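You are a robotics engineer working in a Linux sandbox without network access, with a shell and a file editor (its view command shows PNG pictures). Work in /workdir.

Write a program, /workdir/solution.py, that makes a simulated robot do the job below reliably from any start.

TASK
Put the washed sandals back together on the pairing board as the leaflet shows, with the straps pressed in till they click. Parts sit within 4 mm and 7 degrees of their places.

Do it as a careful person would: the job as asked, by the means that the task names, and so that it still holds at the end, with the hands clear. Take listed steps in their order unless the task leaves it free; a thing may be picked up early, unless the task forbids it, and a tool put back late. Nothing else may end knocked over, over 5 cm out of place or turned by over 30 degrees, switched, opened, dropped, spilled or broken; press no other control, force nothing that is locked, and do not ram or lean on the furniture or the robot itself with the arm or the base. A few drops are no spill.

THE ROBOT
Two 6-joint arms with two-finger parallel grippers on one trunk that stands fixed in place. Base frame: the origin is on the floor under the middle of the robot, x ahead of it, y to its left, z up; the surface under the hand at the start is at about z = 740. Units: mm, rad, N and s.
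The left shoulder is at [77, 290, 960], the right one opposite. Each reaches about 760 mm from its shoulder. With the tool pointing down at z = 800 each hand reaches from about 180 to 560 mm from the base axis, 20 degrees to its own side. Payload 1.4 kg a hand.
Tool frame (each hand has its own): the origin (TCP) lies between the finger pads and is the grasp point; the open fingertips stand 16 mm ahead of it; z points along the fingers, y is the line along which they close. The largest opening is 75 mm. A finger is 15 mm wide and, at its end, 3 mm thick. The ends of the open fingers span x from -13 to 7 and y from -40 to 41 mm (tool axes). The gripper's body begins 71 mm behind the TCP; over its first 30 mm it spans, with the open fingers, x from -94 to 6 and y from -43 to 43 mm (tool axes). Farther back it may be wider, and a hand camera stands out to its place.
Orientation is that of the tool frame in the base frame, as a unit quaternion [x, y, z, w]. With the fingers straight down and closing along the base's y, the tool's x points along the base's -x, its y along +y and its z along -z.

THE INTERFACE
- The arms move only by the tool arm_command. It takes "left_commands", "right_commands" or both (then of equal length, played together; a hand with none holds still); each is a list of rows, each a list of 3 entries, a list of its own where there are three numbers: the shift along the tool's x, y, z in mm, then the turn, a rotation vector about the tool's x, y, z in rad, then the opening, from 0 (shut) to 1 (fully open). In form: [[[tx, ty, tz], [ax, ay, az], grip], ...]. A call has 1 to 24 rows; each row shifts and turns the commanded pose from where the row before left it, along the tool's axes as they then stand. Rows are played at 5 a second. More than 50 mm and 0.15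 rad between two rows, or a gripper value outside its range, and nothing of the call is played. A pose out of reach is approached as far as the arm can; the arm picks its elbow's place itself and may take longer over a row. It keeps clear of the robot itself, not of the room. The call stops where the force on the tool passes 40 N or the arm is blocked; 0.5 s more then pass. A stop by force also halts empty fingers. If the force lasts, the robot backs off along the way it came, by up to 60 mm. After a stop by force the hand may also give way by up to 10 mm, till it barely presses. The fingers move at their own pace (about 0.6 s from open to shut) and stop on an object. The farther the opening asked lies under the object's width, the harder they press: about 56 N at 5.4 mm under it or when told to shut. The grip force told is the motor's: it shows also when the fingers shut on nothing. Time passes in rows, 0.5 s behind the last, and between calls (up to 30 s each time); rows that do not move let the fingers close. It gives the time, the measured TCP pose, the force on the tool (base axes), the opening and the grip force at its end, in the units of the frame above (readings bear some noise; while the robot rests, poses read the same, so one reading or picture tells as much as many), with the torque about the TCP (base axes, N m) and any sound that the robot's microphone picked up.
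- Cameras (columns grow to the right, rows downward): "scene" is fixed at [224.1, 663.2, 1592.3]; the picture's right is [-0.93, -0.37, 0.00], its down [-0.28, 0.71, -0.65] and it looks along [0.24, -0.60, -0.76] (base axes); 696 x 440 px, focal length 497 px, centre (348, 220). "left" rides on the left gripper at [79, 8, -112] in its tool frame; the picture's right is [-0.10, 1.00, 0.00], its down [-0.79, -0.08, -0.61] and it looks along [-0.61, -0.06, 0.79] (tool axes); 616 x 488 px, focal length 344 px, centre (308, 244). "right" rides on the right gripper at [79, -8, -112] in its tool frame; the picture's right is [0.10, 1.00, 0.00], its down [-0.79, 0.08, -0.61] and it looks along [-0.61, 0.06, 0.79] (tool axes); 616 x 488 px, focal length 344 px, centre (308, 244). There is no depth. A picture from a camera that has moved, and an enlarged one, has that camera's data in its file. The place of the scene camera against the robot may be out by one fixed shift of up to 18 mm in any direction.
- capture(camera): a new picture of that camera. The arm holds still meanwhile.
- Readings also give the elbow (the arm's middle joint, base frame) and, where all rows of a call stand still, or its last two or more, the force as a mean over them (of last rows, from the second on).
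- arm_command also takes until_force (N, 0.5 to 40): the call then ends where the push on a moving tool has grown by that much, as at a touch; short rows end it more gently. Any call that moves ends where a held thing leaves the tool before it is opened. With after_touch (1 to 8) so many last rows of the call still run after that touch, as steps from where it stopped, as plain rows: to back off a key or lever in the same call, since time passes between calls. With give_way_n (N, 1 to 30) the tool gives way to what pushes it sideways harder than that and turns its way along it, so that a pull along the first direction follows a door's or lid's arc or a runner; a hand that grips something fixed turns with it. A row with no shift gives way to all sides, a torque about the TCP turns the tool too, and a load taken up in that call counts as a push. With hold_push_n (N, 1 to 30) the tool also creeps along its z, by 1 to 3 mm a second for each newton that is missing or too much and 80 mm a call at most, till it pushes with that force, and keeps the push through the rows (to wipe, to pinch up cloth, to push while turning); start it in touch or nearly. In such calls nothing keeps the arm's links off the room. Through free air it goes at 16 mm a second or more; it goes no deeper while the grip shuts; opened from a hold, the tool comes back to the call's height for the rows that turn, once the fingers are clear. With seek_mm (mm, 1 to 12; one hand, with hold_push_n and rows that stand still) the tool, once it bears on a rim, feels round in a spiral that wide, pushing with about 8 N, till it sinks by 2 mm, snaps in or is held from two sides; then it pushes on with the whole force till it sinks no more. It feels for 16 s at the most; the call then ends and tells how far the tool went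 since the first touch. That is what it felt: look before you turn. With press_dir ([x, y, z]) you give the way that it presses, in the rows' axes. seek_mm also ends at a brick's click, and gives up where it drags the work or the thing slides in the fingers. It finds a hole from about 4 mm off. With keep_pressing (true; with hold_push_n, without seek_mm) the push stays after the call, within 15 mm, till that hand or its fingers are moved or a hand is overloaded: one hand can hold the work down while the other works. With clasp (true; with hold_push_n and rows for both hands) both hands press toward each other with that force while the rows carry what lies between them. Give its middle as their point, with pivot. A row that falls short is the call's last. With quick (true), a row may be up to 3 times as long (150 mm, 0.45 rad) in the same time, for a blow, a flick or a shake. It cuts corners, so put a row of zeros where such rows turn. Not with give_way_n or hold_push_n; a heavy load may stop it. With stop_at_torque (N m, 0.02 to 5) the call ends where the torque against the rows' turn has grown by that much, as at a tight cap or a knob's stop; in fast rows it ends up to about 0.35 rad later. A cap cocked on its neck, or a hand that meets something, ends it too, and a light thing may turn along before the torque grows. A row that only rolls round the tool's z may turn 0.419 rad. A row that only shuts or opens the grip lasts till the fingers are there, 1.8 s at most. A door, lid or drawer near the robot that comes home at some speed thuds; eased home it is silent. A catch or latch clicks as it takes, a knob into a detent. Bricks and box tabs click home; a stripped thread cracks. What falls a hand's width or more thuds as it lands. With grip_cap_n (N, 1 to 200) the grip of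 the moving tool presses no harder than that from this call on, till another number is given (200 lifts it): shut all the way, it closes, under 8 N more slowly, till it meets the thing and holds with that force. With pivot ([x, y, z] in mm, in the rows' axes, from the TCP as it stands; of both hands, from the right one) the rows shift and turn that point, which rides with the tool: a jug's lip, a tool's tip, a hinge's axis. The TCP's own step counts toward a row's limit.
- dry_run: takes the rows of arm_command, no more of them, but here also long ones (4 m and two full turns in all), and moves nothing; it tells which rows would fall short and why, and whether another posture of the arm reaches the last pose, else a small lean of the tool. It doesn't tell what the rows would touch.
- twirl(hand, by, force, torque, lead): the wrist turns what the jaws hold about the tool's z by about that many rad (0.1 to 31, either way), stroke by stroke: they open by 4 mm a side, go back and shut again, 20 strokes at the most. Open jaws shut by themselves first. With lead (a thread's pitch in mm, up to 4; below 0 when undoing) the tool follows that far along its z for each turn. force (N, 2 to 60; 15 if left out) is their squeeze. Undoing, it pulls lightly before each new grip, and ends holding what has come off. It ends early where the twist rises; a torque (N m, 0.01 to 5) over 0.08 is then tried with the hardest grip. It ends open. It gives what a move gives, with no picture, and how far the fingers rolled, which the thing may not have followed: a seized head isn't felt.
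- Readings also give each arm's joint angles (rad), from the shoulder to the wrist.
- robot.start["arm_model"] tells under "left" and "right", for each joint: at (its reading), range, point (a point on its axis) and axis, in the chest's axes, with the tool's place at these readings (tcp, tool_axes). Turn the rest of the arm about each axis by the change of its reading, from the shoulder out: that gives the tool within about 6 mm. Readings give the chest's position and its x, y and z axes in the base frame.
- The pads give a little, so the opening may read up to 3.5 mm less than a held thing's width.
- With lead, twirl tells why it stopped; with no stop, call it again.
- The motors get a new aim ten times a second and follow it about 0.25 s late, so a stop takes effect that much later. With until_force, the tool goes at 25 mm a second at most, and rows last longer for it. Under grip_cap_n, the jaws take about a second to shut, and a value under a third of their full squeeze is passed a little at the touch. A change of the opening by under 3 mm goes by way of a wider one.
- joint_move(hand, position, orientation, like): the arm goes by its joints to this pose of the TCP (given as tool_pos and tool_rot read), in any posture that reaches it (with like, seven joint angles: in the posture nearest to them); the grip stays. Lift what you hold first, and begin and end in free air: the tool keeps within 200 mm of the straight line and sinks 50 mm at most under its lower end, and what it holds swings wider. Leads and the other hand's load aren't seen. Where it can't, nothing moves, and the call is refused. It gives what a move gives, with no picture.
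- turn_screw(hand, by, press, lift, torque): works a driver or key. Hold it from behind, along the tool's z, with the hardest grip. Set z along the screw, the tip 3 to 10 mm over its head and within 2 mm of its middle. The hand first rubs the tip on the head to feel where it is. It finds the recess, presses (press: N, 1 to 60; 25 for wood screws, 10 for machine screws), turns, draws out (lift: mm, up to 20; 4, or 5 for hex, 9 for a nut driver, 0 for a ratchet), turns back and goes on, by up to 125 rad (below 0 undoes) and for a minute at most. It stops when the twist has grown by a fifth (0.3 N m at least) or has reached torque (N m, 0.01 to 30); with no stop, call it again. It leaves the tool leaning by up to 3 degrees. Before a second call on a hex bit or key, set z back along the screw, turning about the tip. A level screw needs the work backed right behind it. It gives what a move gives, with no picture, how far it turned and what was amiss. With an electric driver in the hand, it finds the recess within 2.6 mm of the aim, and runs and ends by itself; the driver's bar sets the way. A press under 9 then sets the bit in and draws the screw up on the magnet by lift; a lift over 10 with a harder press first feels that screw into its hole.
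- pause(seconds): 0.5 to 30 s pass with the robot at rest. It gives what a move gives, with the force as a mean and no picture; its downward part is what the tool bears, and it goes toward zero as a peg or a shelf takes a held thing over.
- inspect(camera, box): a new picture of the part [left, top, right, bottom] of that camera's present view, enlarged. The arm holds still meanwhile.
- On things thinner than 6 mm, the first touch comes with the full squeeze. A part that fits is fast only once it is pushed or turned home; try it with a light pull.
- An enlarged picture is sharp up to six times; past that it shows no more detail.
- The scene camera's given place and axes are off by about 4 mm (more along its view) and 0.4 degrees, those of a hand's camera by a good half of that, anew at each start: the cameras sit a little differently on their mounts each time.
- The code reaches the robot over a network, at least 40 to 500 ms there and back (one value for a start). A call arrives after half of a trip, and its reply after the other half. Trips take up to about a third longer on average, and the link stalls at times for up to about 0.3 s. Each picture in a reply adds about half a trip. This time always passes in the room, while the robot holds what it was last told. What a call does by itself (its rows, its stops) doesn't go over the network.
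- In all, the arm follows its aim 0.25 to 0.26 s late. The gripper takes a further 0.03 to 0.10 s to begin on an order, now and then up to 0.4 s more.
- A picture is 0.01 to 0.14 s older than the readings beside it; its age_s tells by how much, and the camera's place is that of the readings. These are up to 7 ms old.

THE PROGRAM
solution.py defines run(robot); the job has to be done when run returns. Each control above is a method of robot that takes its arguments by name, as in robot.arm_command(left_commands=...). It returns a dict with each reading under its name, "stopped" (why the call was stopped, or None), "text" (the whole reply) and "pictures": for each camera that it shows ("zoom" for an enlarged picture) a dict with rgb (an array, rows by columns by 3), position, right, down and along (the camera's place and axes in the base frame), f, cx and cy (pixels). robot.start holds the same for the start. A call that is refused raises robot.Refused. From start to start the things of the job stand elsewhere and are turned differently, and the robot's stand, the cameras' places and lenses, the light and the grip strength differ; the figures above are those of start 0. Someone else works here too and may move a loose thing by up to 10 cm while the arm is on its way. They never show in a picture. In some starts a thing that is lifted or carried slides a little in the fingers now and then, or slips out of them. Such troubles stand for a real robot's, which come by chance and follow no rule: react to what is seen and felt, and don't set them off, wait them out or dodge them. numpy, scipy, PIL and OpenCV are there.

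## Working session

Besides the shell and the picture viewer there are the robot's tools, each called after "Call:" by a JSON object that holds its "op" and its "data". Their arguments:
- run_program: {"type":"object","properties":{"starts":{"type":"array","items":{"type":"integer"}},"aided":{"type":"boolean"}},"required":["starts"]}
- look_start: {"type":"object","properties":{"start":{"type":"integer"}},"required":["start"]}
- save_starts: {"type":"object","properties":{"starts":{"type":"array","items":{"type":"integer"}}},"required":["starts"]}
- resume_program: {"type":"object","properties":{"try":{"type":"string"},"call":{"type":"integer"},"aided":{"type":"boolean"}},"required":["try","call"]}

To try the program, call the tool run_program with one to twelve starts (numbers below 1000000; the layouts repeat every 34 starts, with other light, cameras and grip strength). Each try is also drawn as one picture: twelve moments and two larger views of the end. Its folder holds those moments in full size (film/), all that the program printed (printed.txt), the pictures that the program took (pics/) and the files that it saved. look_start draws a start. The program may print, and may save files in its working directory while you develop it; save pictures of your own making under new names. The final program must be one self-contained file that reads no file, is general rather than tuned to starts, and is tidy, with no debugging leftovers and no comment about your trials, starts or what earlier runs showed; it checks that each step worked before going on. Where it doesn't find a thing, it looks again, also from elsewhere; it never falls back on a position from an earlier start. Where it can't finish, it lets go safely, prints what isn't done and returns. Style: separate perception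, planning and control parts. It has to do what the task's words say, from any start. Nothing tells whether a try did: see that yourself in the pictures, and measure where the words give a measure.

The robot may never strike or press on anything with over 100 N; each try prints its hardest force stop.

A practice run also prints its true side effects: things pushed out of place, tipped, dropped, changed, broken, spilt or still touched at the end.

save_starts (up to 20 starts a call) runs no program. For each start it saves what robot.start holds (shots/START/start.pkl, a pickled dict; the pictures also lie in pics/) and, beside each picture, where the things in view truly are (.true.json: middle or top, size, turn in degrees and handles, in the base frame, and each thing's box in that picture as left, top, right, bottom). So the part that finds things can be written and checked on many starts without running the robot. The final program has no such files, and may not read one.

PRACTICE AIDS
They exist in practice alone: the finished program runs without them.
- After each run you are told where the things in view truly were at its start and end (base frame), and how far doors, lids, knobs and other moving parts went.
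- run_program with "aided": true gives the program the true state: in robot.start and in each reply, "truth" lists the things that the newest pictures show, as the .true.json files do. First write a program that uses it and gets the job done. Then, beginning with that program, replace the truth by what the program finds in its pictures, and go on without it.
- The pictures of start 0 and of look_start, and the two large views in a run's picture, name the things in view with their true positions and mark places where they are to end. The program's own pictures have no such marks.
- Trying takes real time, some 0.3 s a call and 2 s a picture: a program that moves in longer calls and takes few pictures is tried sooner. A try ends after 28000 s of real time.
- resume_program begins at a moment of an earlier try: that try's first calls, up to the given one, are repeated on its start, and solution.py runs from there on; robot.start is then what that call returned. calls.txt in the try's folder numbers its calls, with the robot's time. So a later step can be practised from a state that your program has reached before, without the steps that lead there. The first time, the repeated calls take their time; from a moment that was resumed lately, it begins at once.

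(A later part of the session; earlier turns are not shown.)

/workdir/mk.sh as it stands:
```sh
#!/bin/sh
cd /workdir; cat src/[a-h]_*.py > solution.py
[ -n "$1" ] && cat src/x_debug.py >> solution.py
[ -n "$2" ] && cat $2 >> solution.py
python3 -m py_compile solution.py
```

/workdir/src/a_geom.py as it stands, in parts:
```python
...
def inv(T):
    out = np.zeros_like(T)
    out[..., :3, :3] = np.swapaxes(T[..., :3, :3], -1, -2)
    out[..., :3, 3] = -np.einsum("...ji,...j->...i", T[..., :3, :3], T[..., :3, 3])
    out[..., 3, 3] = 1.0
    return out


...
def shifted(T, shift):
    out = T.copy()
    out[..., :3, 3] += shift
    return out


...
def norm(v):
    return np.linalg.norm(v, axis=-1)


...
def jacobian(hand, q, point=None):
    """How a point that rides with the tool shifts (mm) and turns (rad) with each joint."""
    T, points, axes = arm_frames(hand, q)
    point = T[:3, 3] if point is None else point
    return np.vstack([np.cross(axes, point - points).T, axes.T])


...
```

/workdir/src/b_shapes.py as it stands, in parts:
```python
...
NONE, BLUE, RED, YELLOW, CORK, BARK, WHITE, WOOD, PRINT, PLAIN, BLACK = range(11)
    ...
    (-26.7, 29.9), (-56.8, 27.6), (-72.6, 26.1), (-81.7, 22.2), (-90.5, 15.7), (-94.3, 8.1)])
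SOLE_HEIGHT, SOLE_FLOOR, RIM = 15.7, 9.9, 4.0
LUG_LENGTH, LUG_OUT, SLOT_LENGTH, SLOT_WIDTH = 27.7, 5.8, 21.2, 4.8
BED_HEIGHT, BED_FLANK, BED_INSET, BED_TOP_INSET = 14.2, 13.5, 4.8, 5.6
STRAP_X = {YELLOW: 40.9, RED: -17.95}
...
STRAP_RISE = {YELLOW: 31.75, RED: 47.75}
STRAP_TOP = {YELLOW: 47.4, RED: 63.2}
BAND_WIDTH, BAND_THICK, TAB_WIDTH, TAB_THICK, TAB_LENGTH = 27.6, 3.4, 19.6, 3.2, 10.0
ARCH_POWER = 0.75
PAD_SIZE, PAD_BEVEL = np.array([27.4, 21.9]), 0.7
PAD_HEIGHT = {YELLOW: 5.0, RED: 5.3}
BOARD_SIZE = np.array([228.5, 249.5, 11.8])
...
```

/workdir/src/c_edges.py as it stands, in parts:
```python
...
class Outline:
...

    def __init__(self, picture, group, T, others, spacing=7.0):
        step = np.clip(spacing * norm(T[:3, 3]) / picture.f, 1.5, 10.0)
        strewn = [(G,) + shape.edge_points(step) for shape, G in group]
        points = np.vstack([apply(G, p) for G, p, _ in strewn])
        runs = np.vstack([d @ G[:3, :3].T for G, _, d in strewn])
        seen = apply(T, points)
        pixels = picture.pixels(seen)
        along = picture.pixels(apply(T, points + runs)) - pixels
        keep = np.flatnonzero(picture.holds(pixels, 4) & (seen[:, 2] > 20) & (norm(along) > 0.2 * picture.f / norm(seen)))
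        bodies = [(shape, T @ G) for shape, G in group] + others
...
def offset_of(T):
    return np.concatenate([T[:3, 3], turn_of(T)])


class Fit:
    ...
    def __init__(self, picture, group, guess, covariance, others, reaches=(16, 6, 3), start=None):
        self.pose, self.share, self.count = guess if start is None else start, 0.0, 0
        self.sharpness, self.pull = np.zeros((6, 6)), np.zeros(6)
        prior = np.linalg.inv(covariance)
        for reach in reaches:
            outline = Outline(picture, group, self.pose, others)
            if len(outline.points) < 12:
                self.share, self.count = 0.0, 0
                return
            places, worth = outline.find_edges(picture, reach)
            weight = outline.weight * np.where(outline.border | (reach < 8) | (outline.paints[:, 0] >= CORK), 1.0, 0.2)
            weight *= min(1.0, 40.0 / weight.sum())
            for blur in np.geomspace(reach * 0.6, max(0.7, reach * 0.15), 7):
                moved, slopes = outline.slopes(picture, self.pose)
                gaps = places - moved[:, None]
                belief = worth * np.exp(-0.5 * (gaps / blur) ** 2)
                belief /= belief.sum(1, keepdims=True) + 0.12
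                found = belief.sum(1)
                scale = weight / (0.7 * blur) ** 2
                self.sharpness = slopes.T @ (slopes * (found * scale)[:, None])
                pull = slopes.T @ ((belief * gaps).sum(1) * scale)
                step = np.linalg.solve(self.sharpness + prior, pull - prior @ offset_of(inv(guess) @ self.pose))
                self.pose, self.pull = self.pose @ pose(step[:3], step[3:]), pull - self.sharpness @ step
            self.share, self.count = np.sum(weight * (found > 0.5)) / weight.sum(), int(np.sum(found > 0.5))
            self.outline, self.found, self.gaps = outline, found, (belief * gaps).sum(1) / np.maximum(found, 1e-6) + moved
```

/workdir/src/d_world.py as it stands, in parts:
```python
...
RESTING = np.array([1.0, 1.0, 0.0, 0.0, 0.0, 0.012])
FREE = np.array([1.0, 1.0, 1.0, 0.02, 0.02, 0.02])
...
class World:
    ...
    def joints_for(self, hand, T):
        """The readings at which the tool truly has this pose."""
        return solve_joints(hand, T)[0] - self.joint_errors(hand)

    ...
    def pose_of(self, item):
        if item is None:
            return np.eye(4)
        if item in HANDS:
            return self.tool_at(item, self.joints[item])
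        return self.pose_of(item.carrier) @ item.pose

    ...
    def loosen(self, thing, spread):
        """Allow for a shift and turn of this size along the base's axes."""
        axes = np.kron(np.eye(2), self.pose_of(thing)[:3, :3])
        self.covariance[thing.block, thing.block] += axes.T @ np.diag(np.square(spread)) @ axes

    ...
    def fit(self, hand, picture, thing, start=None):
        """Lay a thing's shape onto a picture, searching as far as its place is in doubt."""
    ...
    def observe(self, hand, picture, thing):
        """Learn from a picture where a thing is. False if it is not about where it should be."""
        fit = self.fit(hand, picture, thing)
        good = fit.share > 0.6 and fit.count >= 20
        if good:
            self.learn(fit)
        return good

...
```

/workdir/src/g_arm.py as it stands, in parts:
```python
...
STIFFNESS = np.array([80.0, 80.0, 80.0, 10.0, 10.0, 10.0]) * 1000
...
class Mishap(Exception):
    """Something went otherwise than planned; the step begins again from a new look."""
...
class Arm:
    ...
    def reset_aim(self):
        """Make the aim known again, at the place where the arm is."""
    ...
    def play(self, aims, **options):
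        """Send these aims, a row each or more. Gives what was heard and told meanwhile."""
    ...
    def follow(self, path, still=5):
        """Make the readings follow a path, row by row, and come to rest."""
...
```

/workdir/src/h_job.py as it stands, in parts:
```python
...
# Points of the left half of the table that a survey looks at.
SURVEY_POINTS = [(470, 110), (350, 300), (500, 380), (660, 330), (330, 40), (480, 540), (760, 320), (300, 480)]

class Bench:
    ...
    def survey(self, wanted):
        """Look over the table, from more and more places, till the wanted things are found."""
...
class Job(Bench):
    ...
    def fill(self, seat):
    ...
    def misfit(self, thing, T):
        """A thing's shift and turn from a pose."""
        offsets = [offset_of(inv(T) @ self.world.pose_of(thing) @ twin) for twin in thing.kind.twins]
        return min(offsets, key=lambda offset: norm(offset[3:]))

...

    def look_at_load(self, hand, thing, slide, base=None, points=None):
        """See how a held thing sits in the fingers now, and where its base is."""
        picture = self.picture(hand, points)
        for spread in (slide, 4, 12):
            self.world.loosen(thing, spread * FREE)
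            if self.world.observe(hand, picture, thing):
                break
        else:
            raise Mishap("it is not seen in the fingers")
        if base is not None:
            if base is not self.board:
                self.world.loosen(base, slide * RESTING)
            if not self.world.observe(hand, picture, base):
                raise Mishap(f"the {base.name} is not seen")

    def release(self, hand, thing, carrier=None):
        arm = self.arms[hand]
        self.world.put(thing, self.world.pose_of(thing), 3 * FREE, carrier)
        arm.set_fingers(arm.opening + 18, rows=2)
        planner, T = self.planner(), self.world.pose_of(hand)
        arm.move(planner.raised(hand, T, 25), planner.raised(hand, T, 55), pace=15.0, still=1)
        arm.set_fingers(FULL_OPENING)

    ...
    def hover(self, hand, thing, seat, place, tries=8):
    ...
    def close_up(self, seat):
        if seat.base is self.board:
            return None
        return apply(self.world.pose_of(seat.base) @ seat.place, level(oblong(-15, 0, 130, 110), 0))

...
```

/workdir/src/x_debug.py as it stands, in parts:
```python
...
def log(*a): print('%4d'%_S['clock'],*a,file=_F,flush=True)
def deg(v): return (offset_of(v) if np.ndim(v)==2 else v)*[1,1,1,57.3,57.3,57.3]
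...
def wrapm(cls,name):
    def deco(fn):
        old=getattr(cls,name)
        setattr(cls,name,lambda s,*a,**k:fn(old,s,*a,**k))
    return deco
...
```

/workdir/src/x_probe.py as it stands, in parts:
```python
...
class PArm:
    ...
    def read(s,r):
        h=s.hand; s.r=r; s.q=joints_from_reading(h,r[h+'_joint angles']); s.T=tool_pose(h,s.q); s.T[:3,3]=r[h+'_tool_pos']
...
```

```bash
cd /workdir && python3 - <<'EOF'
def sub(f,*pairs):
    s=open(f).read()
    for a,b in zip(pairs[::2],pairs[1::2]):
        assert a in s,(f,a);s=s.replace(a,b)
    open(f,'w').write(s)
import inspect
open('ed.py','w').write('''def sub(f,*pairs):
    import glob
    f=glob.glob('/workdir/src/'+f+'*.py')[0];s=open(f).read()
    for a,b in zip(pairs[::2],pairs[1::2]):
        if isinstance(a,tuple):
            i=s.index(a[0]);j=s.index(a[1],i+1) if a[1] else len(s);s=s[:i]+b+s[j:]
        else:
            assert a in s,(f,a);s=s.replace(a,b)
    open(f,'w').write(s)
''')
from ed import sub
sub('b_',"15.7, 9.9, 4.0","15.6, 9.9, 4.0","14.2, 13.5, 4.8, 5.6","13.95, 12.8, 5.08, 5.6","{YELLOW: 47.4, RED: 63.2}","{YELLOW: 47.3, RED: 63.25}","27.6, 3.4, 19.6, 3.2, 10.0","27.55, 3.45, 19.55, 3.25, 10.0","21.9]), 0.7","21.9]), 0.9","{YELLOW: 5.0,","{YELLOW: 4.9,")
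sub('c_',"spacing=7.0):\n        step = np.clip(spacing * norm(T[:3, 3]) / picture.f, 1.5, 10.0)","spacing=6.0):\n        self.step = step = np.clip(spacing * norm(T[:3, 3]) / picture.f, 1.2, 5.0)",
 "self.share, self.count = np.sum(weight * (found > 0.5)) / weight.sum(), int(np.sum(found > 0.5))","self.share, self.count = np.sum(weight * (found > 0.5)) / weight.sum(), int(np.sum(found > 0.5))\n            self.length = self.count * outline.step")
sub('d_',"        good = fit.share > 0.6 and fit.count >= 20\n","""        moved = offset_of(inv(fit.guess) @ fit.pose)
        good = fit.count >= 16 and fit.share > (0.45 if np.all(np.abs(moved) < 1.5 * FREE) else 0.62)
""")
sub('h_',('    def look_at_load','    def release'),'''    def look_at_load(self, hand, thing, slide, base=None, points=None):
        """See where the base of a held thing is, and how the thing sits in the fingers now."""
        picture = self.picture(hand, points)
        if base is not None:
            if base is not self.board:
                self.world.loosen(base, slide * RESTING)
            if not self.world.observe(hand, picture, base):
                raise Mishap(f"the {base.name} is not seen")
        for spread in (slide, 4, 12):
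            self.world.loosen(thing, spread * FREE)
            if self.world.observe(hand, picture, thing):
                return
        raise Mishap("it is not seen in the fingers")

''',"SURVEY_POINTS = [(470, 110), (350, 300), (500, 380), (660, 330),","SURVEY_POINTS = [(430, 80), (380, 340), (560, 360), (690, 300),")
EOF
cat > src/x_exp.py <<'EOF'

def _exp_run(s):
    for arm in s.arms.values(): arm.reset_aim()
    s.survey(s.world.things)
    for step in (s.steps[0],s.steps[2],s.steps[3]):
        for seat in step: s.fill(seat)
Job.run=_exp_run
_K=[0]
@wrapm(Job,'insert')
def _(old,s,hand,thing,seat,place):
    if seat.base is s.board: return old(s,hand,thing,seat,place)
    world,arm=s.world,s.arms[hand];d=np.array([(1,0,0),(0,1,0),(0,-1,0),(-1,0,0)][_K[0]%4]);_K[0]+=1
    for off in (3.6,2.6,1.8,1.2,.6,0,0,0):
        p=shifted(place,d*off);log('TRY',d*off)
        error,lever=s.hover(hand,thing,seat,p,4)
        path=[arm.joints+np.eye(6)[1]*down/lever for down in (2,4,6,6)]
        home=world.joints_for(hand,world.pose_of(seat.base)@p@inv(thing.pose))
        arm.follow(path+list(np.linspace(path[-1],home,4)))
        s.look_at_load(hand,thing,1.0,seat.base,s.close_up(seat))
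        e=s.misfit(thing,world.pose_of(seat.base)@seat.place);log('RESULT aimed',d*off+place[:3,:3]@error[:3],'got',deg(e),arm.reply.get(hand+'_mean force'))
        if e[2]<6: break
    base=arm.aim.copy();J=jacobian(hand,arm.joints)[:3]
    for F in (3,6,10,15):
        dq=J.T@[0,0,-F]/STIFFNESS;arm.play(list(np.linspace(arm.aim,base+dq,3))+[base+dq]*3)
        s.look_at_load(hand,thing,.5,seat.base,s.close_up(seat));log('PRESS',F,deg(s.misfit(thing,world.pose_of(seat.base)@seat.place)),arm.reply.get(hand+'_mean force'))
    arm.play(list(np.linspace(arm.aim,base,4)))
EOF
./mk.sh dbg src/x_exp.py
```

```text
(no output)
```

Call:
{"op": "run_program", "data": {"starts": [13,23], "aided": true}}

```text
start 13: the program ran to its end; ended at 794 s after 352 calls; force stops 0; side effects: instep right is still touched; picture: runs/015_start13/film.png
truly, at the start (base frame, mm): left sandal sole middle [461.0, 265.0, 748.0], turned -2.0 degrees; left cork footbed middle [461.0, -384.0, 747.0], turned 20.0 degrees; right sandal sole middle [438.0, -200.0, 748.0], turned -14.0 degrees; right cork footbed middle [494.0, 413.0, 747.0], turned -176.0 degrees; yellow toe strap middle [344.0, 152.0, 764.0], turned -53.0 degrees; red instep strap middle [644.0, 322.0, 772.0], turned 105.0 degrees; yellow toe strap middle [351.0, -97.0, 764.0], turned 85.0 degrees; red instep strap middle [669.0, -221.0, 772.0], turned -4.0 degrees; steel sieve middle [395.0, -585.0, 748.0], turned -90.0 degrees; red drain bung middle [492.0, -585.0, 760.0], turned -90.0 degrees; wooden draining board middle [540.0, -585.0, 748.0], turned -90.0 degrees; blue roller brush middle [573.0, -585.0, 771.0], turned -90.0 degrees; leaflet middle [718.0, -590.0, 883.0], turned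 -90.0 degrees; leaflet middle [721.0, 50.0, 883.0], turned -90.0 degrees
truly, at the end (base frame, mm): left sandal sole middle [508.0, 108.0, 760.0], turned 0.0 degrees; left cork footbed middle [461.0, -384.0, 747.0], turned 20.0 degrees; right sandal sole middle [509.0, -7.0, 760.0], turned 0.0 degrees; right cork footbed middle [494.0, 413.0, 747.0], turned -176.0 degrees; yellow toe strap middle [549.0, 108.0, 782.0], turned 179.0 degrees; red instep strap middle [490.0, 108.0, 790.0], turned 0.0 degrees; yellow toe strap middle [550.0, -7.0, 782.0], turned -180.0 degrees; red instep strap middle [701.0, -215.0, 773.0], turned -6.0 degrees; leaflet middle [721.0, 50.0, 883.0], turned -90.0 degrees; leaflet middle [718.0, -590.0, 883.0], turned -90.0 degrees; blue roller brush middle [573.0, -585.0, 771.0], turned -90.0 degrees; wooden draining board middle [540.0, -585.0, 748.0], turned -90.0 degrees; red drain bung middle [492.0, -585.0, 760.0], turned -90.0 degrees
left toe strap: it is not where it was seen before
right instep strap: it is not between the fingers
right instep strap: it is out of reach
right instep strap: it is out of reach
right instep strap: it is out of reach
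right instep strap: it is out of reach
right instep strap: it is out of reach
right instep strap: it is out of reach
right instep strap: it is out of reach

start 23: the program ran to its end; ended at 1197 s after 510 calls; force stops 0; side effects: none; picture: runs/015_start23/film.png
truly, at the start (base frame, mm): left sandal sole middle [548.0, 266.0, 748.0], turned -14.0 degrees; left cork footbed middle [442.0, -390.0, 747.0], turned 98.0 degrees; right sandal sole middle [454.0, -176.0, 748.0], turned 0.0 degrees; right cork footbed middle [465.0, 441.0, 747.0], turned 29.0 degrees; yellow toe strap middle [393.0, 81.0, 764.0], turned 160.0 degrees; red instep strap middle [624.0, 452.0, 772.0], turned -80.0 degrees; yellow toe strap middle [415.0, -50.0, 764.0], turned -11.0 degrees; red instep strap middle [639.0, -337.0, 772.0], turned 123.0 degrees; steel sieve middle [445.0, -585.0, 748.0], turned -90.0 degrees; red drain bung middle [542.0, -585.0, 760.0], turned -90.0 degrees; wooden draining board middle [590.0, -585.0, 748.0], turned -90.0 degrees; blue roller brush middle [623.0, -585.0, 771.0], turned -90.0 degrees; leaflet middle [769.0, 50.0, 883.0], turned -90.0 degrees
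truly, at the end (base frame, mm): left sandal sole middle [548.0, 112.0, 764.0], turned 7.0 degrees; left cork footbed middle [442.0, -390.0, 747.0], turned 98.0 degrees; right sandal sole middle [598.0, 14.0, 765.0], turned 168.0 degrees; right cork footbed middle [465.0, 441.0, 747.0], turned 29.0 degrees; yellow toe strap middle [590.0, 117.0, 784.0], turned -173.0 degrees; red instep strap middle [531.0, 110.0, 795.0], turned -173.0 degrees; yellow toe strap middle [556.0, 21.0, 787.0], turned 169.0 degrees; red instep strap middle [602.0, 29.0, 802.0], turned 162.0 degrees; steel sieve middle [445.0, -585.0, 748.0], turned -90.0 degrees; red drain bung middle [542.0, -585.0, 760.0], turned -90.0 degrees; wooden draining board middle [590.0, -585.0, 748.0], turned -90.0 degrees; blue roller brush middle [623.0, -585.0, 771.0], turned -90.0 degrees; red scrap tray middle [540.0, 700.0, 752.0], turned -90.0 degrees
right toe strap: the right arm was stopped: stopped in row 6 (right hand): the arm was blocked; the commanded pose is now the measured one
right toe strap: it is not between the fingers
right toe strap: it is not between the fingers
right toe strap: the right sole is not seen
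right toe strap: it is not where it was seen before
right toe strap: it is not where it was seen before
right toe strap: it is not where it was seen before
right toe strap: the right sole is not seen
left instep strap: the left sole is not seen
left instep strap: the left sole is not seen
left instep strap: the left sole is not seen
left instep strap: it is not where it was seen before
left instep strap: it is out of reach
left instep strap: it is out of reach
left instep strap: it is out of reach
right instep strap: the right sole is not seen
right instep strap: it is not where it was seen before
right instep strap: it is not where it was seen before
right instep strap: it is not where it was seen before
right instep strap: it is out of reach
right instep strap: it is out of reach
right instep strap: it is out of reach
```

```bash
cd /workdir; for r in runs/015_*; do grep -E 'RESULT|PRESS|TOLD|PICK|MISHAP|PUT_IN|END|put_in' $r/log.txt | cut -c1-170; done
```

```text
  42 PICK SL left cost 0.0 final 1 at [-48.7   0.7  22.1] lean 5 cant 0 from [467.5 265.4 740. ] -2 to [514.7 108.6 755.8] 0
  90     misfit put_in SL [ 0.6 -0.5  0.3 -0.2  0.3  0.1]
  90 PUT_IN left sole True drag [ 6.1 23.1 11.7 10.7 11.5  8. ] sag [-0.8 -1.6 -5.5  2.4  0.8 -0.4]
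  90 PICK SR right cost 0.3 final 1 at [-49.4  -0.6  22.5] lean 10 cant 0 from [ 445.  -201.4  740. ] -14 to [515.   -8.3 755.8] -0
 143     misfit put_in SR [-0.   1.7  1.2 -0.1  0.4 -0.3]
 143 PUT_IN right sole True drag [ 5.3 20.8 14.8 10.  11.8  8.7] sag [-1.9 -4.6 -6.9 -1.3 -0.5  0.6]
 143 PICK Y2 left cost 0.7 final 1 at [-0.2 -1.5 45.7] lean -14 cant -5 from [349.2 150.2 740. ] 127 to [554.5 104.2 761.5] -0
 159 MISHAP it is not where it was seen before
 159 PICK Y2 left cost 0.8 final 1 at [-0.1  2.7 44.1] lean 28 cant 5 from [336.  196.7 740. ] 134 to [554.5 104.1 761.5] -0
 212 RESULT aimed [ 4.4 -0.1  2.2] got [ 5.5 -0.3 10.9  0.8 -0.6  0.4] [1.83, -0.48, 8.93]
 234 RESULT aimed [3.3 0.6 0.6] got [ 4.9 -0.2 11.7 -0.1 -0.3  0.4] [-0.21, -0.09, 6.13]
 243 RESULT aimed [ 1.6 -0.1 -0.8] got [ 3.1 -0.5 11.7  0.  -0.2  0.2] [-0.87, 0.18, 6.31]
 252 RESULT aimed [ 0.6 -0.7 -0.8] got [ 1.8 -1.1 11.8 -0.1 -0.1  0. ] [2.75, -0.87, 3.92]
 270 RESULT aimed [ 0.4 -0.5 -0.2] got [ 1.6 -1.  11.7  0.  -0.3 -0.1] [-3.78, 0.56, 5.43]
 292 RESULT aimed [ 0.9 -0.1 -0.7] got [ 1.9 -0.5 11.8 -0.1 -0.2  0.1] [3.95, -0.88, 4.68]
 315 RESULT aimed [ 1.2 -0.2 -0.6] got [ 2.9 -0.6 12.  -0.4 -0.7  0.6] [4.24, -0.67, 3.94]
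 337 RESULT aimed [ 1.  -0.2  0.5] got [ 2.  -0.5 11.7 -0.  -0.5  0.3] [3.9, -0.79, 4.96]
 340 PRESS 3 [ 2.2 -0.5 11.8 -0.2 -0.8  0.5] [1.79, -0.9, 6.05]
 342 PRESS 6 [ 2.2 -0.5 11.7 -0.1 -0.8  0.5] [1.94, -0.61, 7.65]
 345    TOLD left None ['heard: snap']
 345 PRESS 10 [ 0.7  1.4  0.9  0.7 -0.5  0.6] [0.58, -0.55, 7.81]
 348 PRESS 15 [ 0.8  1.4  1.1  1.  -0.6  0.6] [-4.48, 0.1, 12.05]
 356     misfit put_in Y2 [-0.1  1.1  1.5 -0.2 -0.1  0. ]
 356 PUT_IN left toe strap True drag [ 5.2 23.2 13.8 10.3 14.1  7.7] sag [-1.3 -3.   0.9 -3.5 -1.4 -4.3]
 356 PICK Y1 right cost 1.1 final 1 at [-0.   2.8 43.1] lean 49 cant 0 from [ 354.6 -100.7  740. ] 85 to [553.4 -10.5 762.4] 179
 419 RESULT aimed [2.4 2.8 1.7] got [ 2.2  3.2 10.3 -1.  -0.2 -0.3] [-0.83, -2.46, 5.66]
 437 RESULT aimed [0.1 2.7 1.2] got [ 0.9  3.  11.1 -0.  -0.  -0.5] [-1.33, -1.5, 4.82]
 445 RESULT aimed [ 0.6  1.6 -1.6] got [ 2.1  2.8 11.3  0.4 -0.3 -0.4] [4.06, -0.15, 3.54]
 454 RESULT aimed [-0.4  1.1 -0.8] got [ 1.2  2.2 10.8 -0.1 -0.  -0.4] [-0.8, -1.3, 4.96]
 472 RESULT aimed [0.3 1.2 0.2] got [ 1.5  2.  11.2  0.3  0.1 -0.4] [-0.55, -1.18, 5.74]
 494 RESULT aimed [-0.6  0.4  0.2] got [ 0.4  1.2 11.3  0.6  0.1 -0.1] [-3.38, -1.68, 5.39]
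 517 RESULT aimed [-5.6 -0.4 -2. ] got [-3.5  0.2 11.   0.5  1.4 -0.5] [-0.39, -1.56, 6.39]
 540 RESULT aimed [ 2.2  1.4 -1.1] got [ 4.   1.9 11.2  0.2 -0.9 -0.5] [4.05, -0.13, 4.45]
 542 PRESS 3 [ 4.3  1.9 11.1  0.1 -1.  -0.5] [1.29, 0.3, 4.86]
 545 PRESS 6 [ 4.3  1.9 10.9 -0.2 -1.1 -0.6] [2.17, 1.09, 7.18]
 547 PRESS 10 [ 4.1  2.3 10.  -0.9 -1.2 -0.4] [1.54, 1.71, 10.5]
 550 PRESS 15 [ 4.   2.1  9.8 -1.4 -1.2 -0.3] [1.37, 1.11, 15.9]
 557     misfit put_in Y1 [ 5.1  1.8 10.8 -1.5 -1.1 -1.1]
 557 PUT_IN right toe strap False drag [ 3.8 20.  21.1 16.1 13.4  8.5] sag [-1.9 -7.6 -1.3  3.1  2.7 -1.1]
 557 PICK Y1 right cost 1.3 final 1 at [ 0.   2.8 43.4] lean 41 cant -6 from [557.6  -9.9 769. ] 178 to [552.4 -11.6 762.2] 179
 610 RESULT aimed [-0.2 -3.1 -0.8] got [ 0.5 -1.3  1.9  0.4 -0.1  0.1] [-0.5, -0.17, 1.58]
 612 PRESS 3 [ 0.7 -1.   1.4  0.4 -0.2  0.1] [0.57, 0.37, 6.35]
 615    TOLD right None ['heard: snap']
 615 PRESS 6 [ 0.2 -1.2  0.5 -0.7 -0.2  0.1] [1.75, 0.17, 9.88]
 618 PRESS 10 [ 0.2 -1.5  0.4 -1.1 -0.2  0.2] [1.55, -0.22, 13.67]
 620 PRESS 15 [ 0.2 -1.6  0.4 -1.4 -0.1  0.2] [0.17, 0.1, 17.3]
 628     misfit put_in Y1 [-0.1 -1.5  0.4 -5.3  0.   0.2]
 628 PUT_IN right toe strap True drag [ 3.3 28.9 20.9 10.1 13.5  9. ] sag [ -2.5 -13.4   4.1   2.4   3.9  -2.1]
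 628 PICK R1 left cost 0.5 final 1 at [-0.   2.8 59.7] lean 35 cant 0 from [651.3 317.4 740. ] 104 to [494.2 104.1 761.8] -1
 699 RESULT aimed [-5.4  0.1 -0.9] got [-4.3 -0.7 11.6 -0.8  0.4 -0.2] [-0.71, 0.65, 7.57]
 722 RESULT aimed [-3.2  0.8  0.6] got [-2.4  0.1 11.4 -0.8  0.1  0.3] [0.72, 0.71, 8.22]
 744 RESULT aimed [-1.2  1.3  1.1] got [-0.1  0.4  2.5 -0.  -0.1  0.1] [-0.24, 0.17, 2.6]
 747    TOLD left None ['heard: snap']
 747 PRESS 3 [ 0.   1.   1.6 -0.1 -0.2  0.3] [0.92, 0.82, 7.25]
 750 PRESS 6 [-0.1  1.   1.5 -0.  -0.2  0.1] [1.3, 0.86, 10.01]
 752 PRESS 10 [-0.1  1.   1.6 -0.  -0.3  0.1] [0.82, 0.9, 13.54]
 755 PRESS 15 [-0.1  0.9  1.6 -0.2 -0.2  0.1] [-2.04, 1.42, 18.13]
 763     misfit put_in R1 [ 0.1  3.5  0.3  5.3 -0.2  0.4]
 763 PUT_IN left instep strap True drag [ 3.5 26.3 14.3 10.3 13.5  5.9] sag [-3.  -8.2 -3.5 -1.  -2.  -4.7]
 763 PICK R2 right cost 4.5 final 1 at [-0.3 -2.7 60. ] lean 28 cant -22 from [ 670.9 -228.3  740. ] -6 to [493.9 -12.2 762.3] -1
 793 MISHAP it is not between the fingers
 793 MISHAP it is out of reach
 793 MISHAP it is out of reach
 793 MISHAP it is out of reach
 793 MISHAP it is out of reach
 793 MISHAP it is out of reach
 793 MISHAP it is out of reach
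 793 MISHAP it is out of reach
 793 END pics 153 real 923 cpu 51
  39 PICK SL left cost 0.1 final 1 at [-50.1   0.6  22.7] lean 15 cant 0 from [556.1 269.9 740. ] -14 to [566.7 111.  755.8] 0
  81     misfit put_in SL [-1.5 -0.6  0.6 -0.   0.2 -0.2]
  81 PUT_IN left sole True drag [ 5.6 22.5 14.7 14.6 11.1  8.4] sag [-0.2 -4.  -0.9 -4.9  2.1 -0.3]
  81 PICK SR right cost 0.4 final 1 at [-51.4  -0.5  22.9] lean 25 cant 0 from [ 465.8 -175.7  740. ] 0 to [569.4  -7.3 755.8] 0
 123     misfit put_in SR [-0.4 -0.1  0.5  0.3  0.2 -0.4]
 123 PUT_IN right sole True drag [ 7.9 22.1 17.7 12.1 12.5 11.1] sag [-1.7 -6.6 -1.3 -6.8 -2.8 -0.9]
 123 PICK Y2 left cost 2.2 final 1 at [ 0.6  1.5 45.6] lean -14 cant -15 from [403.2  80.2 740. ] 160 to [607.2 105.4 761.9] 180
 169 RESULT aimed [ 4.9 -1.   0.8] got [ 5.7 -1.2 11.6 -0.8 -1.  -0.5] [4.11, -0.64, 4.03]
 181 RESULT aimed [ 2.6 -0.4  0.4] got [ 3.8 -0.5 11.5  0.1 -0.1 -0.3] [3.63, -1.04, 3.07]
 202 RESULT aimed [ 2.9 -0.2  0.6] got [ 4.  -0.4 11.7 -0.1 -0.6  0. ] [3.67, -0.37, 3.7]
 223 RESULT aimed [ 1.6 -1.5 -0.3] got [ 3.4 -1.7 11.1 -0.6 -0.8 -0.3] [4.42, -0.54, 3.12]
 243    TOLD left None ['heard: snap']
 243 RESULT aimed [-0.2 -1.3 -0.2] got [ 0.1 -0.1  0.1 -0.2 -0.1 -0.4] [1.0, 0.06, 4.54]
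 246 PRESS 3 [ 0.2 -0.1  0.  -0.1 -0.3 -0.4] [1.61, -0.57, 6.84]
 248 PRESS 6 [ 0.1 -0.1  0.2  0.3 -0.2 -0.3] [2.17, -0.05, 10.83]
 250 PRESS 10 [ 0.1 -0.1  0.1  0.2 -0.3 -0.4] [0.97, -0.17, 14.35]
 252 PRESS 15 [ 0.1 -0.1  0.1  0.2 -0.2 -0.4] [-1.27, 0.33, 17.73]
 259     misfit put_in Y2 [ 0.1 -0.2  0.2 -0.3  0.2 -0.1]
 259 PUT_IN left toe strap True drag [ 5.7 25.1 16.7 13.2 12.5  9.1] sag [ 0.6 -2.9  5.8 -8.2 -2.7  0.8]
 259 PICK Y1 right cost 2.7 final 1 at [-0.1  2.8 43.1] lean 49 cant -15 from [424.9 -51.8 740. ] 169 to [608.3 -11.  761.8] 179
 313 RESULT aimed [0.5 3.6 1. ] got [ 2.2  4.3 10.5 -0.6  0.1 -0.8] [0.59, -0.93, 6.43]
 321 RESULT aimed [ 0.1  3.3 -1.3] got [ 1.8  4.6 10.6 -0.3 -0.1 -0.5] [1.74, -0.77, 6.41]
 342 RESULT aimed [-1.6  1.7 -1.4] got [ 0.6  2.8 11.  -0.   0.1 -0.3] [-0.36, -1.11, 4.22]
 363 RESULT aimed [-0.4  1.  -1.2] got [ 2.1  2.3 10.3 -0.9 -0.  -0.6] [0.35, -1.06, 5.5]
 375 RESULT aimed [0.5 0.4 1.1] got [ 2.3  1.  11.   0.2 -0.3 -0.3] [-2.97, -1.66, 4.56]
 396 RESULT aimed [ 0.6 -0.8  1. ] got [ 1.2 -0.9  8.1 -0.1  0.2 -0.6] [-0.35, -1.66, 3.66]
 404 RESULT aimed [-0.1 -0.7 -1.3] got [ 0.7 -1.1  1.  -0.2  0.1 -0.3] [-1.79, -1.19, 2.24]
 407    TOLD right None ['heard: snap']
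 407 PRESS 3 [ 0.3 -1.4 -0.  -0.9 -0.  -0.3] [0.74, -0.94, 6.83]
 409 PRESS 6 [ 0.4 -1.5 -0.  -1.1 -0.1 -0.4] [-2.36, -2.03, 8.65]
 411 PRESS 10 [ 0.4 -1.5 -0.1 -1.2 -0.1 -0.3] [-1.57, -1.13, 12.11]
 414    TOLD right stopped in row 6 (right hand): the arm was blocked; the commanded pose is now the measured one ['stops so far: 1', 'stopped in row 6 (right hand): the 
 415    TOLD right None ['stops so far: 1']
 415 MISHAP the right arm was stopped: stopped in row 6 (right hand): the arm was blocked; the commanded pose is now the measured one
 416    TOLD right None ['stops so far: 1']
 422    TOLD right None ['stops so far: 1']
 424    TOLD right None ['stops so far: 1']
 430    TOLD left None ['stops so far: 1']
 431    TOLD left None ['stops so far: 1']
 436    TOLD left None ['stops so far: 1']
 441    TOLD left None ['stops so far: 1']
 441 PICK Y1 right cost 2.6 final 1 at [-0.   2.8 43.1] lean 53 cant -12 from [618.8 -22.1 751.3] 179 to [605.5 -17.8 761.5] 179
 446    TOLD left None ['stops so far: 1']
 452    TOLD right None ['stops so far: 1']
 454    TOLD right None ['stops so far: 1']
 458    TOLD right None ['stops so far: 1']
 458 MISHAP it is not between the fingers
 458 PICK Y1 right cost 2.4 final 1 at [-0.1  2.8 42.8] lean 56 cant -11 from [607.4 -15.6 759.8] 178 to [604.5 -15.7 761.6] 179
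 462    TOLD right None ['stops so far: 1']
 465    TOLD right None ['stops so far: 1']
 465 MISHAP it is not between the fingers
 465 PICK Y1 right cost 2.8 final 1 at [-0.1  2.8 42.8] lean 56 cant -11 from [606.9 -17.8 759.3] 178 to [604.3 -15.3 761.7] 179
 469    TOLD right None ['stops so far: 1']
 472    TOLD right None ['stops so far: 1']
 476    TOLD right None ['stops so far: 1']
 478    TOLD right None ['stops so far: 1']
 481    TOLD right None ['stops so far: 1']
 487    TOLD right None ['stops so far: 1']
 492    TOLD right None ['stops so far: 1']
 492 MISHAP the right sole is not seen
 494    TOLD right None ['stops so far: 1']
 500    TOLD right None ['stops so far: 1']
 504    TOLD right None ['stops so far: 1']
 510    TOLD left None ['stops so far: 1']
 511    TOLD left None ['stops so far: 1']
 511 PICK Y1 right cost 4.3 final 1 at [-0.3 -2.7 44.1] lean 28 cant -22 from [572.6 -64.3 740. ] 36 to [604.6 -15.6 761.7] -1
 518    TOLD left None ['stops so far: 1']
 524    TOLD right None ['stops so far: 1']
 526    TOLD right None ['stops so far: 1']
 526 MISHAP it is not where it was seen before
 533    TOLD right None ['stops so far: 1']
 536    TOLD right None ['stops so far: 1']
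 542    TOLD left None ['stops so far: 1']
 543    TOLD left None ['stops so far: 1']
 543 PICK Y1 right cost 4.3 final 1 at [-0.3 -2.7 44.1] lean 28 cant -22 from [570.4 -63.3 740. ] 39 to [604.5 -16.3 761.7] -2
 550    TOLD left None ['stops so far: 1']
 556    TOLD right None ['stops so far: 1']
 558    TOLD right None ['stops so far: 1']
 558 MISHAP it is not where it was seen before
 565    TOLD right None ['stops so far: 1']
 568    TOLD right None ['stops so far: 1']
 573    TOLD left None ['stops so far: 1']
 574    TOLD left None ['stops so far: 1']
 580    TOLD left None ['stops so far: 1']
 585    TOLD left None ['stops so far: 1']
 589    TOLD left None ['stops so far: 1']
 594    TOLD left None ['stops so far: 1']
 599    TOLD right None ['stops so far: 1']
 600    TOLD right None ['stops so far: 1']
 600 PICK Y1 right cost 2.6 final 1 at [-0.  -2.8 43.4] lean 41 cant -21 from [559.4 -64.2 756.3] 30 to [604.9 -17.2 761.7] -2
 607    TOLD right None ['stops so far: 1']
 610    TOLD right None ['stops so far: 1']
 610 MISHAP it is not where it was seen before
 618    TOLD right None ['stops so far: 1']
 620    TOLD right None ['stops so far: 1']
 626    TOLD left None ['stops so far: 1']
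 627    TOLD left None ['stops so far: 1']
 632    TOLD left None ['stops so far: 1']
 632 PICK Y1 right cost 4.2 final 1 at [-0.1 -2.8 43.8] lean 33 cant -22 from [552.3 -63.2 761.1] 32 to [604.9 -17.9 761.8] -2
 637    TOLD left None ['stops so far: 1']
 643    TOLD right None ['stops so far: 1']
 645    TOLD right None ['stops so far: 1']
 648    TOLD right None ['stops so far: 1']
 652    TOLD right None ['stops so far: 1']
 653    TOLD right None ['stops so far: 1']
 656    TOLD right None ['stops so far: 1']
 661    TOLD right None ['stops so far: 1']
 661 MISHAP the right sole is not seen
 662    TOLD right None ['stops so far: 1']
 662 PICK R1 left cost 0.9 final 1 at [-0.   2.8 59.4] lean 42 cant 0 from [643.9 442.3 740. ] 99 to [550.  100.2 762.3] -2
 668    TOLD right None ['stops so far: 1']
 670    TOLD right None ['stops so far: 1']
 675    TOLD left None ['stops so far: 1']
 680    TOLD left None ['stops so far: 1']
 684    TOLD left None ['stops so far: 1']
 688    TOLD left None ['stops so far: 1']
 690    TOLD left None ['stops so far: 1']
 694    TOLD left None ['stops so far: 1']
 700    TOLD left None ['stops so far: 1']
 702    TOLD left None ['stops so far: 1']
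 706    TOLD left None ['stops so far: 1']
 710    TOLD left None ['stops so far: 1']
 714    TOLD left None ['stops so far: 1']
 718    TOLD left None ['stops so far: 1']
 722    TOLD left None ['stops so far: 1']
 722 RESULT aimed [ 0.1 -4.6 -1. ] got [ 1.5 -4.8 11.1 -0.2 -0.4 -0.1] [4.76, -0.5, 4.64]
 726    TOLD left None ['stops so far: 1']
 730    TOLD left None ['stops so far: 1']
 734    TOLD left None ['stops so far: 1']
 738    TOLD left None ['stops so far: 1']
 742    TOLD left None ['stops so far: 1']
 742 RESULT aimed [-0.8 -4.4 -1.1] got [ 0.4 -5.4 11.3 -0.6  0.  -0.4] [2.25, 0.57, 9.27]
 746    TOLD left None ['stops so far: 1']
 751    TOLD left None ['stops so far: 1']
 754    TOLD left None ['stops so far: 1']
 754 RESULT aimed [ 0.3 -2.4 -0.2] got [ 1.8 -2.8 11.7 -1.1 -0.3  0.5] [4.18, 0.28, 4.99]
 758    TOLD left None ['stops so far: 1']
 762    TOLD left None ['stops so far: 1']
 762 RESULT aimed [-0.2 -0.6 -1.2] got [0.  1.  1.5 0.6 0.2 0. ] [4.82, 0.06, 2.06]
 764    TOLD left None ['heard: snap', 'stops so far: 1']
 764 PRESS 3 [-0.   1.6  0.5  1.3  0.1  0.4] [3.21, -0.08, 2.82]
 766    TOLD left None ['stops so far: 1']
 766 PRESS 6 [-0.1  1.9  0.4  1.6  0.   0.1] [3.51, -0.36, 7.38]
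 768    TOLD left None ['stops so far: 1']
 768 PRESS 10 [-0.3  2.1  0.4  2.   0.1 -0.1] [2.22, -0.8, 10.19]
 771    TOLD left None ['stops so far: 1']
 771 PRESS 15 [-0.2  2.1  0.4  2.2  0.   0.1] [1.18, -0.55, 13.53]
 773    TOLD left None ['stops so far: 1']
 774    TOLD left None ['stops so far: 1']
 777    TOLD left None ['stops so far: 1']
 778    TOLD left None ['stops so far: 1']
 778     misfit put_in R1 [ 0.6 -1.9  2.9  1.4 -0.3 -0.1]
 778 PUT_IN left instep strap False drag [ 5.7 20.5 21.  21.8 14.3  8.2] sag [ -1.1 -17.8  28.3 -12.7   1.7   0.3]
 778 PICK R1 left cost 0.9 final 1 at [-0.2 -1.5 61.7] lean -13 cant -5 from [549.3  97.  761.2] -1 to [548.7  98.9 762.3] -1
 785    TOLD left None ['stops so far: 1']
 790    TOLD left None ['stops so far: 1']
 794    TOLD left None ['stops so far: 1']
 798    TOLD left None ['stops so far: 1']
 799    TOLD left None ['stops so far: 1']
 802    TOLD left None ['stops so far: 1']
 805    TOLD left None ['stops so far: 1']
 805 MISHAP the left sole is not seen
 807    TOLD left None ['stops so far: 1']
 813    TOLD left None ['stops so far: 1']
 814    TOLD left None ['stops so far: 1']
 814 PICK R1 left cost 1.0 final 1 at [-0.2 -1.5 61.7] lean -16 cant -0 from [539.2  98.7 765.4] -2 to [548.9  99.2 762.3] -1
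 821    TOLD left None ['stops so far: 1']
 822    TOLD left None ['stops so far: 1']
 825    TOLD left None ['stops so far: 1']
 829    TOLD left None ['stops so far: 1']
 833    TOLD left None ['stops so far: 1']
 837    TOLD left None ['stops so far: 1']
 838    TOLD left None ['heard: pop', 'stops so far: 1']
 841    TOLD left None ['heard: snap', 'stops so far: 1']
 844    TOLD left None ['stops so far: 1']
 844 MISHAP the left sole is not seen
 846    TOLD left None ['stops so far: 1']
 852    TOLD left None ['stops so far: 1']
 853    TOLD left None ['stops so far: 1']
 853 PICK R1 left cost 1.3 final 1 at [-0.1  2.7 60.1] lean 30 cant 5 from [543.2  99.2 763.5] -3 to [548.9  99.  762.3] -1
 859    TOLD left None ['stops so far: 1']
 861    TOLD left None ['stops so far: 1']
 866    TOLD left None ['stops so far: 1']
 868    TOLD left None ['stops so far: 1']
 871    TOLD left None ['stops so far: 1']
 874    TOLD left None ['stops so far: 1']
 874 MISHAP the left sole is not seen
 876    TOLD left None ['stops so far: 1']
 882    TOLD left None ['stops so far: 1']
 883    TOLD left None ['stops so far: 1']
 883 PICK R1 left cost 1.0 final 1 at [-0.   2.8 59.7] lean 38 cant 5 from [541.7  99.8 765.7] 9 to [548.9  99.1 762.3] -1
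 890    TOLD left None ['stops so far: 1']
 892    TOLD left None ['stops so far: 1']
 892 MISHAP it is not where it was seen before
 898    TOLD left None ['stops so far: 1']
 900    TOLD left None ['stops so far: 1']
 905    TOLD left None ['stops so far: 1']
 905 MISHAP it is out of reach
 905 MISHAP it is out of reach
 905 MISHAP it is out of reach
 905 PICK R2 right cost 0.8 final 1 at [-0.   2.8 59.4] lean 42 cant 0 from [ 636.6 -348.7  740. ] 122 to [546.5 -16.1 761.8] 178
 911    TOLD left None ['stops so far: 1']
 916    TOLD right None ['stops so far: 1']
 919    TOLD right None ['stops so far: 1']
 923    TOLD right None ['stops so far: 1']
 925    TOLD right None ['stops so far: 1']
 927    TOLD right None ['stops so far: 1']
 932    TOLD right None ['heard: pop', 'stops so far: 1']
 932 MISHAP the right sole is not seen
 934    TOLD right None ['stops so far: 1']
 939    TOLD right None ['stops so far: 1']
 941    TOLD right None ['stops so far: 1']
 947    TOLD left None ['stops so far: 1']
 948    TOLD left None ['stops so far: 1']
 948 PICK R1 right cost 4.0 final 0 at [14.7 -4.9 59.2] lean 36 cant 0 from [ 561.5 -318.3  753.8] -157 to [450.2 262.7 740. ] -120
 955    TOLD left None ['stops so far: 1']
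 960    TOLD right None ['stops so far: 1']
 964    TOLD right None ['stops so far: 1']
 968    TOLD right None ['stops so far: 1']
 970    TOLD right None ['stops so far: 1']
 973    TOLD right None ['stops so far: 1']
 979    TOLD right None ['stops so far: 1']
 982    TOLD right None ['stops so far: 1']
 985    TOLD right None ['stops so far: 1']
 986    TOLD right None ['stops so far: 1']
 989    TOLD right None ['stops so far: 1']
 990    TOLD right None ['stops so far: 1']
 997    TOLD right None ['stops so far: 1']
1000    TOLD right None ['stops so far: 1']
1005    TOLD left None ['stops so far: 1']
1006    TOLD left None ['stops so far: 1']
1012    TOLD left None ['stops so far: 1']
1017    TOLD left None ['stops so far: 1']
1017 PICK R1 right cost 5.0 final 1 at [-0.4 -2.6 60.3] lean 28 cant -46 from [711.6 -65.3 732.4] 23 to [545.7 -15.8 761.9] -2
1023    TOLD left None ['stops so far: 1']
1029    TOLD right None ['stops so far: 1']
1032    TOLD right None ['stops so far: 1']
1032 MISHAP it is not where it was seen before
1039    TOLD right None ['stops so far: 1']
1041    TOLD right None ['stops so far: 1']
1047    TOLD left None ['stops so far: 1']
1047    TOLD left None ['stops so far: 1']
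1053    TOLD left None ['stops so far: 1']
1058    TOLD left None ['stops so far: 1']
1058 PICK R1 right cost 1.3 final 1 at [-0.   2.8 59.1] lean 55 cant -19 from [667.2 -43.7 746.3] 168 to [545.7 -16.3 762. ] 178
1063    TOLD left None ['stops so far: 1']
1069    TOLD right None ['stops so far: 1']
1071    TOLD right None ['stops so far: 1']
1071 MISHAP it is not where it was seen before
1080    TOLD right None ['stops so far: 1']
1082    TOLD right None ['stops so far: 1']
1087    TOLD left None ['stops so far: 1']
1088    TOLD left None ['stops so far: 1']
1094    TOLD left None ['stops so far: 1']
1098    TOLD left None ['stops so far: 1']
1104    TOLD left None ['stops so far: 1']
1109    TOLD left None ['stops so far: 1']
1114    TOLD right None ['stops so far: 1']
1115    TOLD right None ['stops so far: 1']
1121    TOLD right None ['stops so far: 1']
1127    TOLD right None ['stops so far: 1']
1130    TOLD right None ['stops so far: 1']
1135    TOLD right None ['stops so far: 1']
1141    TOLD left None ['stops so far: 1']
1142    TOLD left None ['stops so far: 1']
1148    TOLD left None ['stops so far: 1']
1149    TOLD left None ['stops so far: 1']
1154    TOLD left None ['stops so far: 1']
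1159    TOLD left None ['stops so far: 1']
1159 PICK R2 right cost 4.9 final 1 at [ 0.2  2.7 60. ] lean 45 cant -21 from [698.6 -73.5 739.2] 167 to [545.6 -16.5 761.9] 178
1163    TOLD left None ['stops so far: 1']
1169    TOLD right None ['stops so far: 1']
1171    TOLD right None ['stops so far: 1']
1171 MISHAP it is not where it was seen before
1178    TOLD right None ['stops so far: 1']
1180    TOLD right None ['stops so far: 1']
1185    TOLD left None ['stops so far: 1']
1186    TOLD left None ['stops so far: 1']
1192    TOLD left None ['stops so far: 1']
1196    TOLD left None ['stops so far: 1']
1196 MISHAP it is out of reach
1196 MISHAP it is out of reach
1196 MISHAP it is out of reach
1196 END pics 199 real 1245 cpu 107
```

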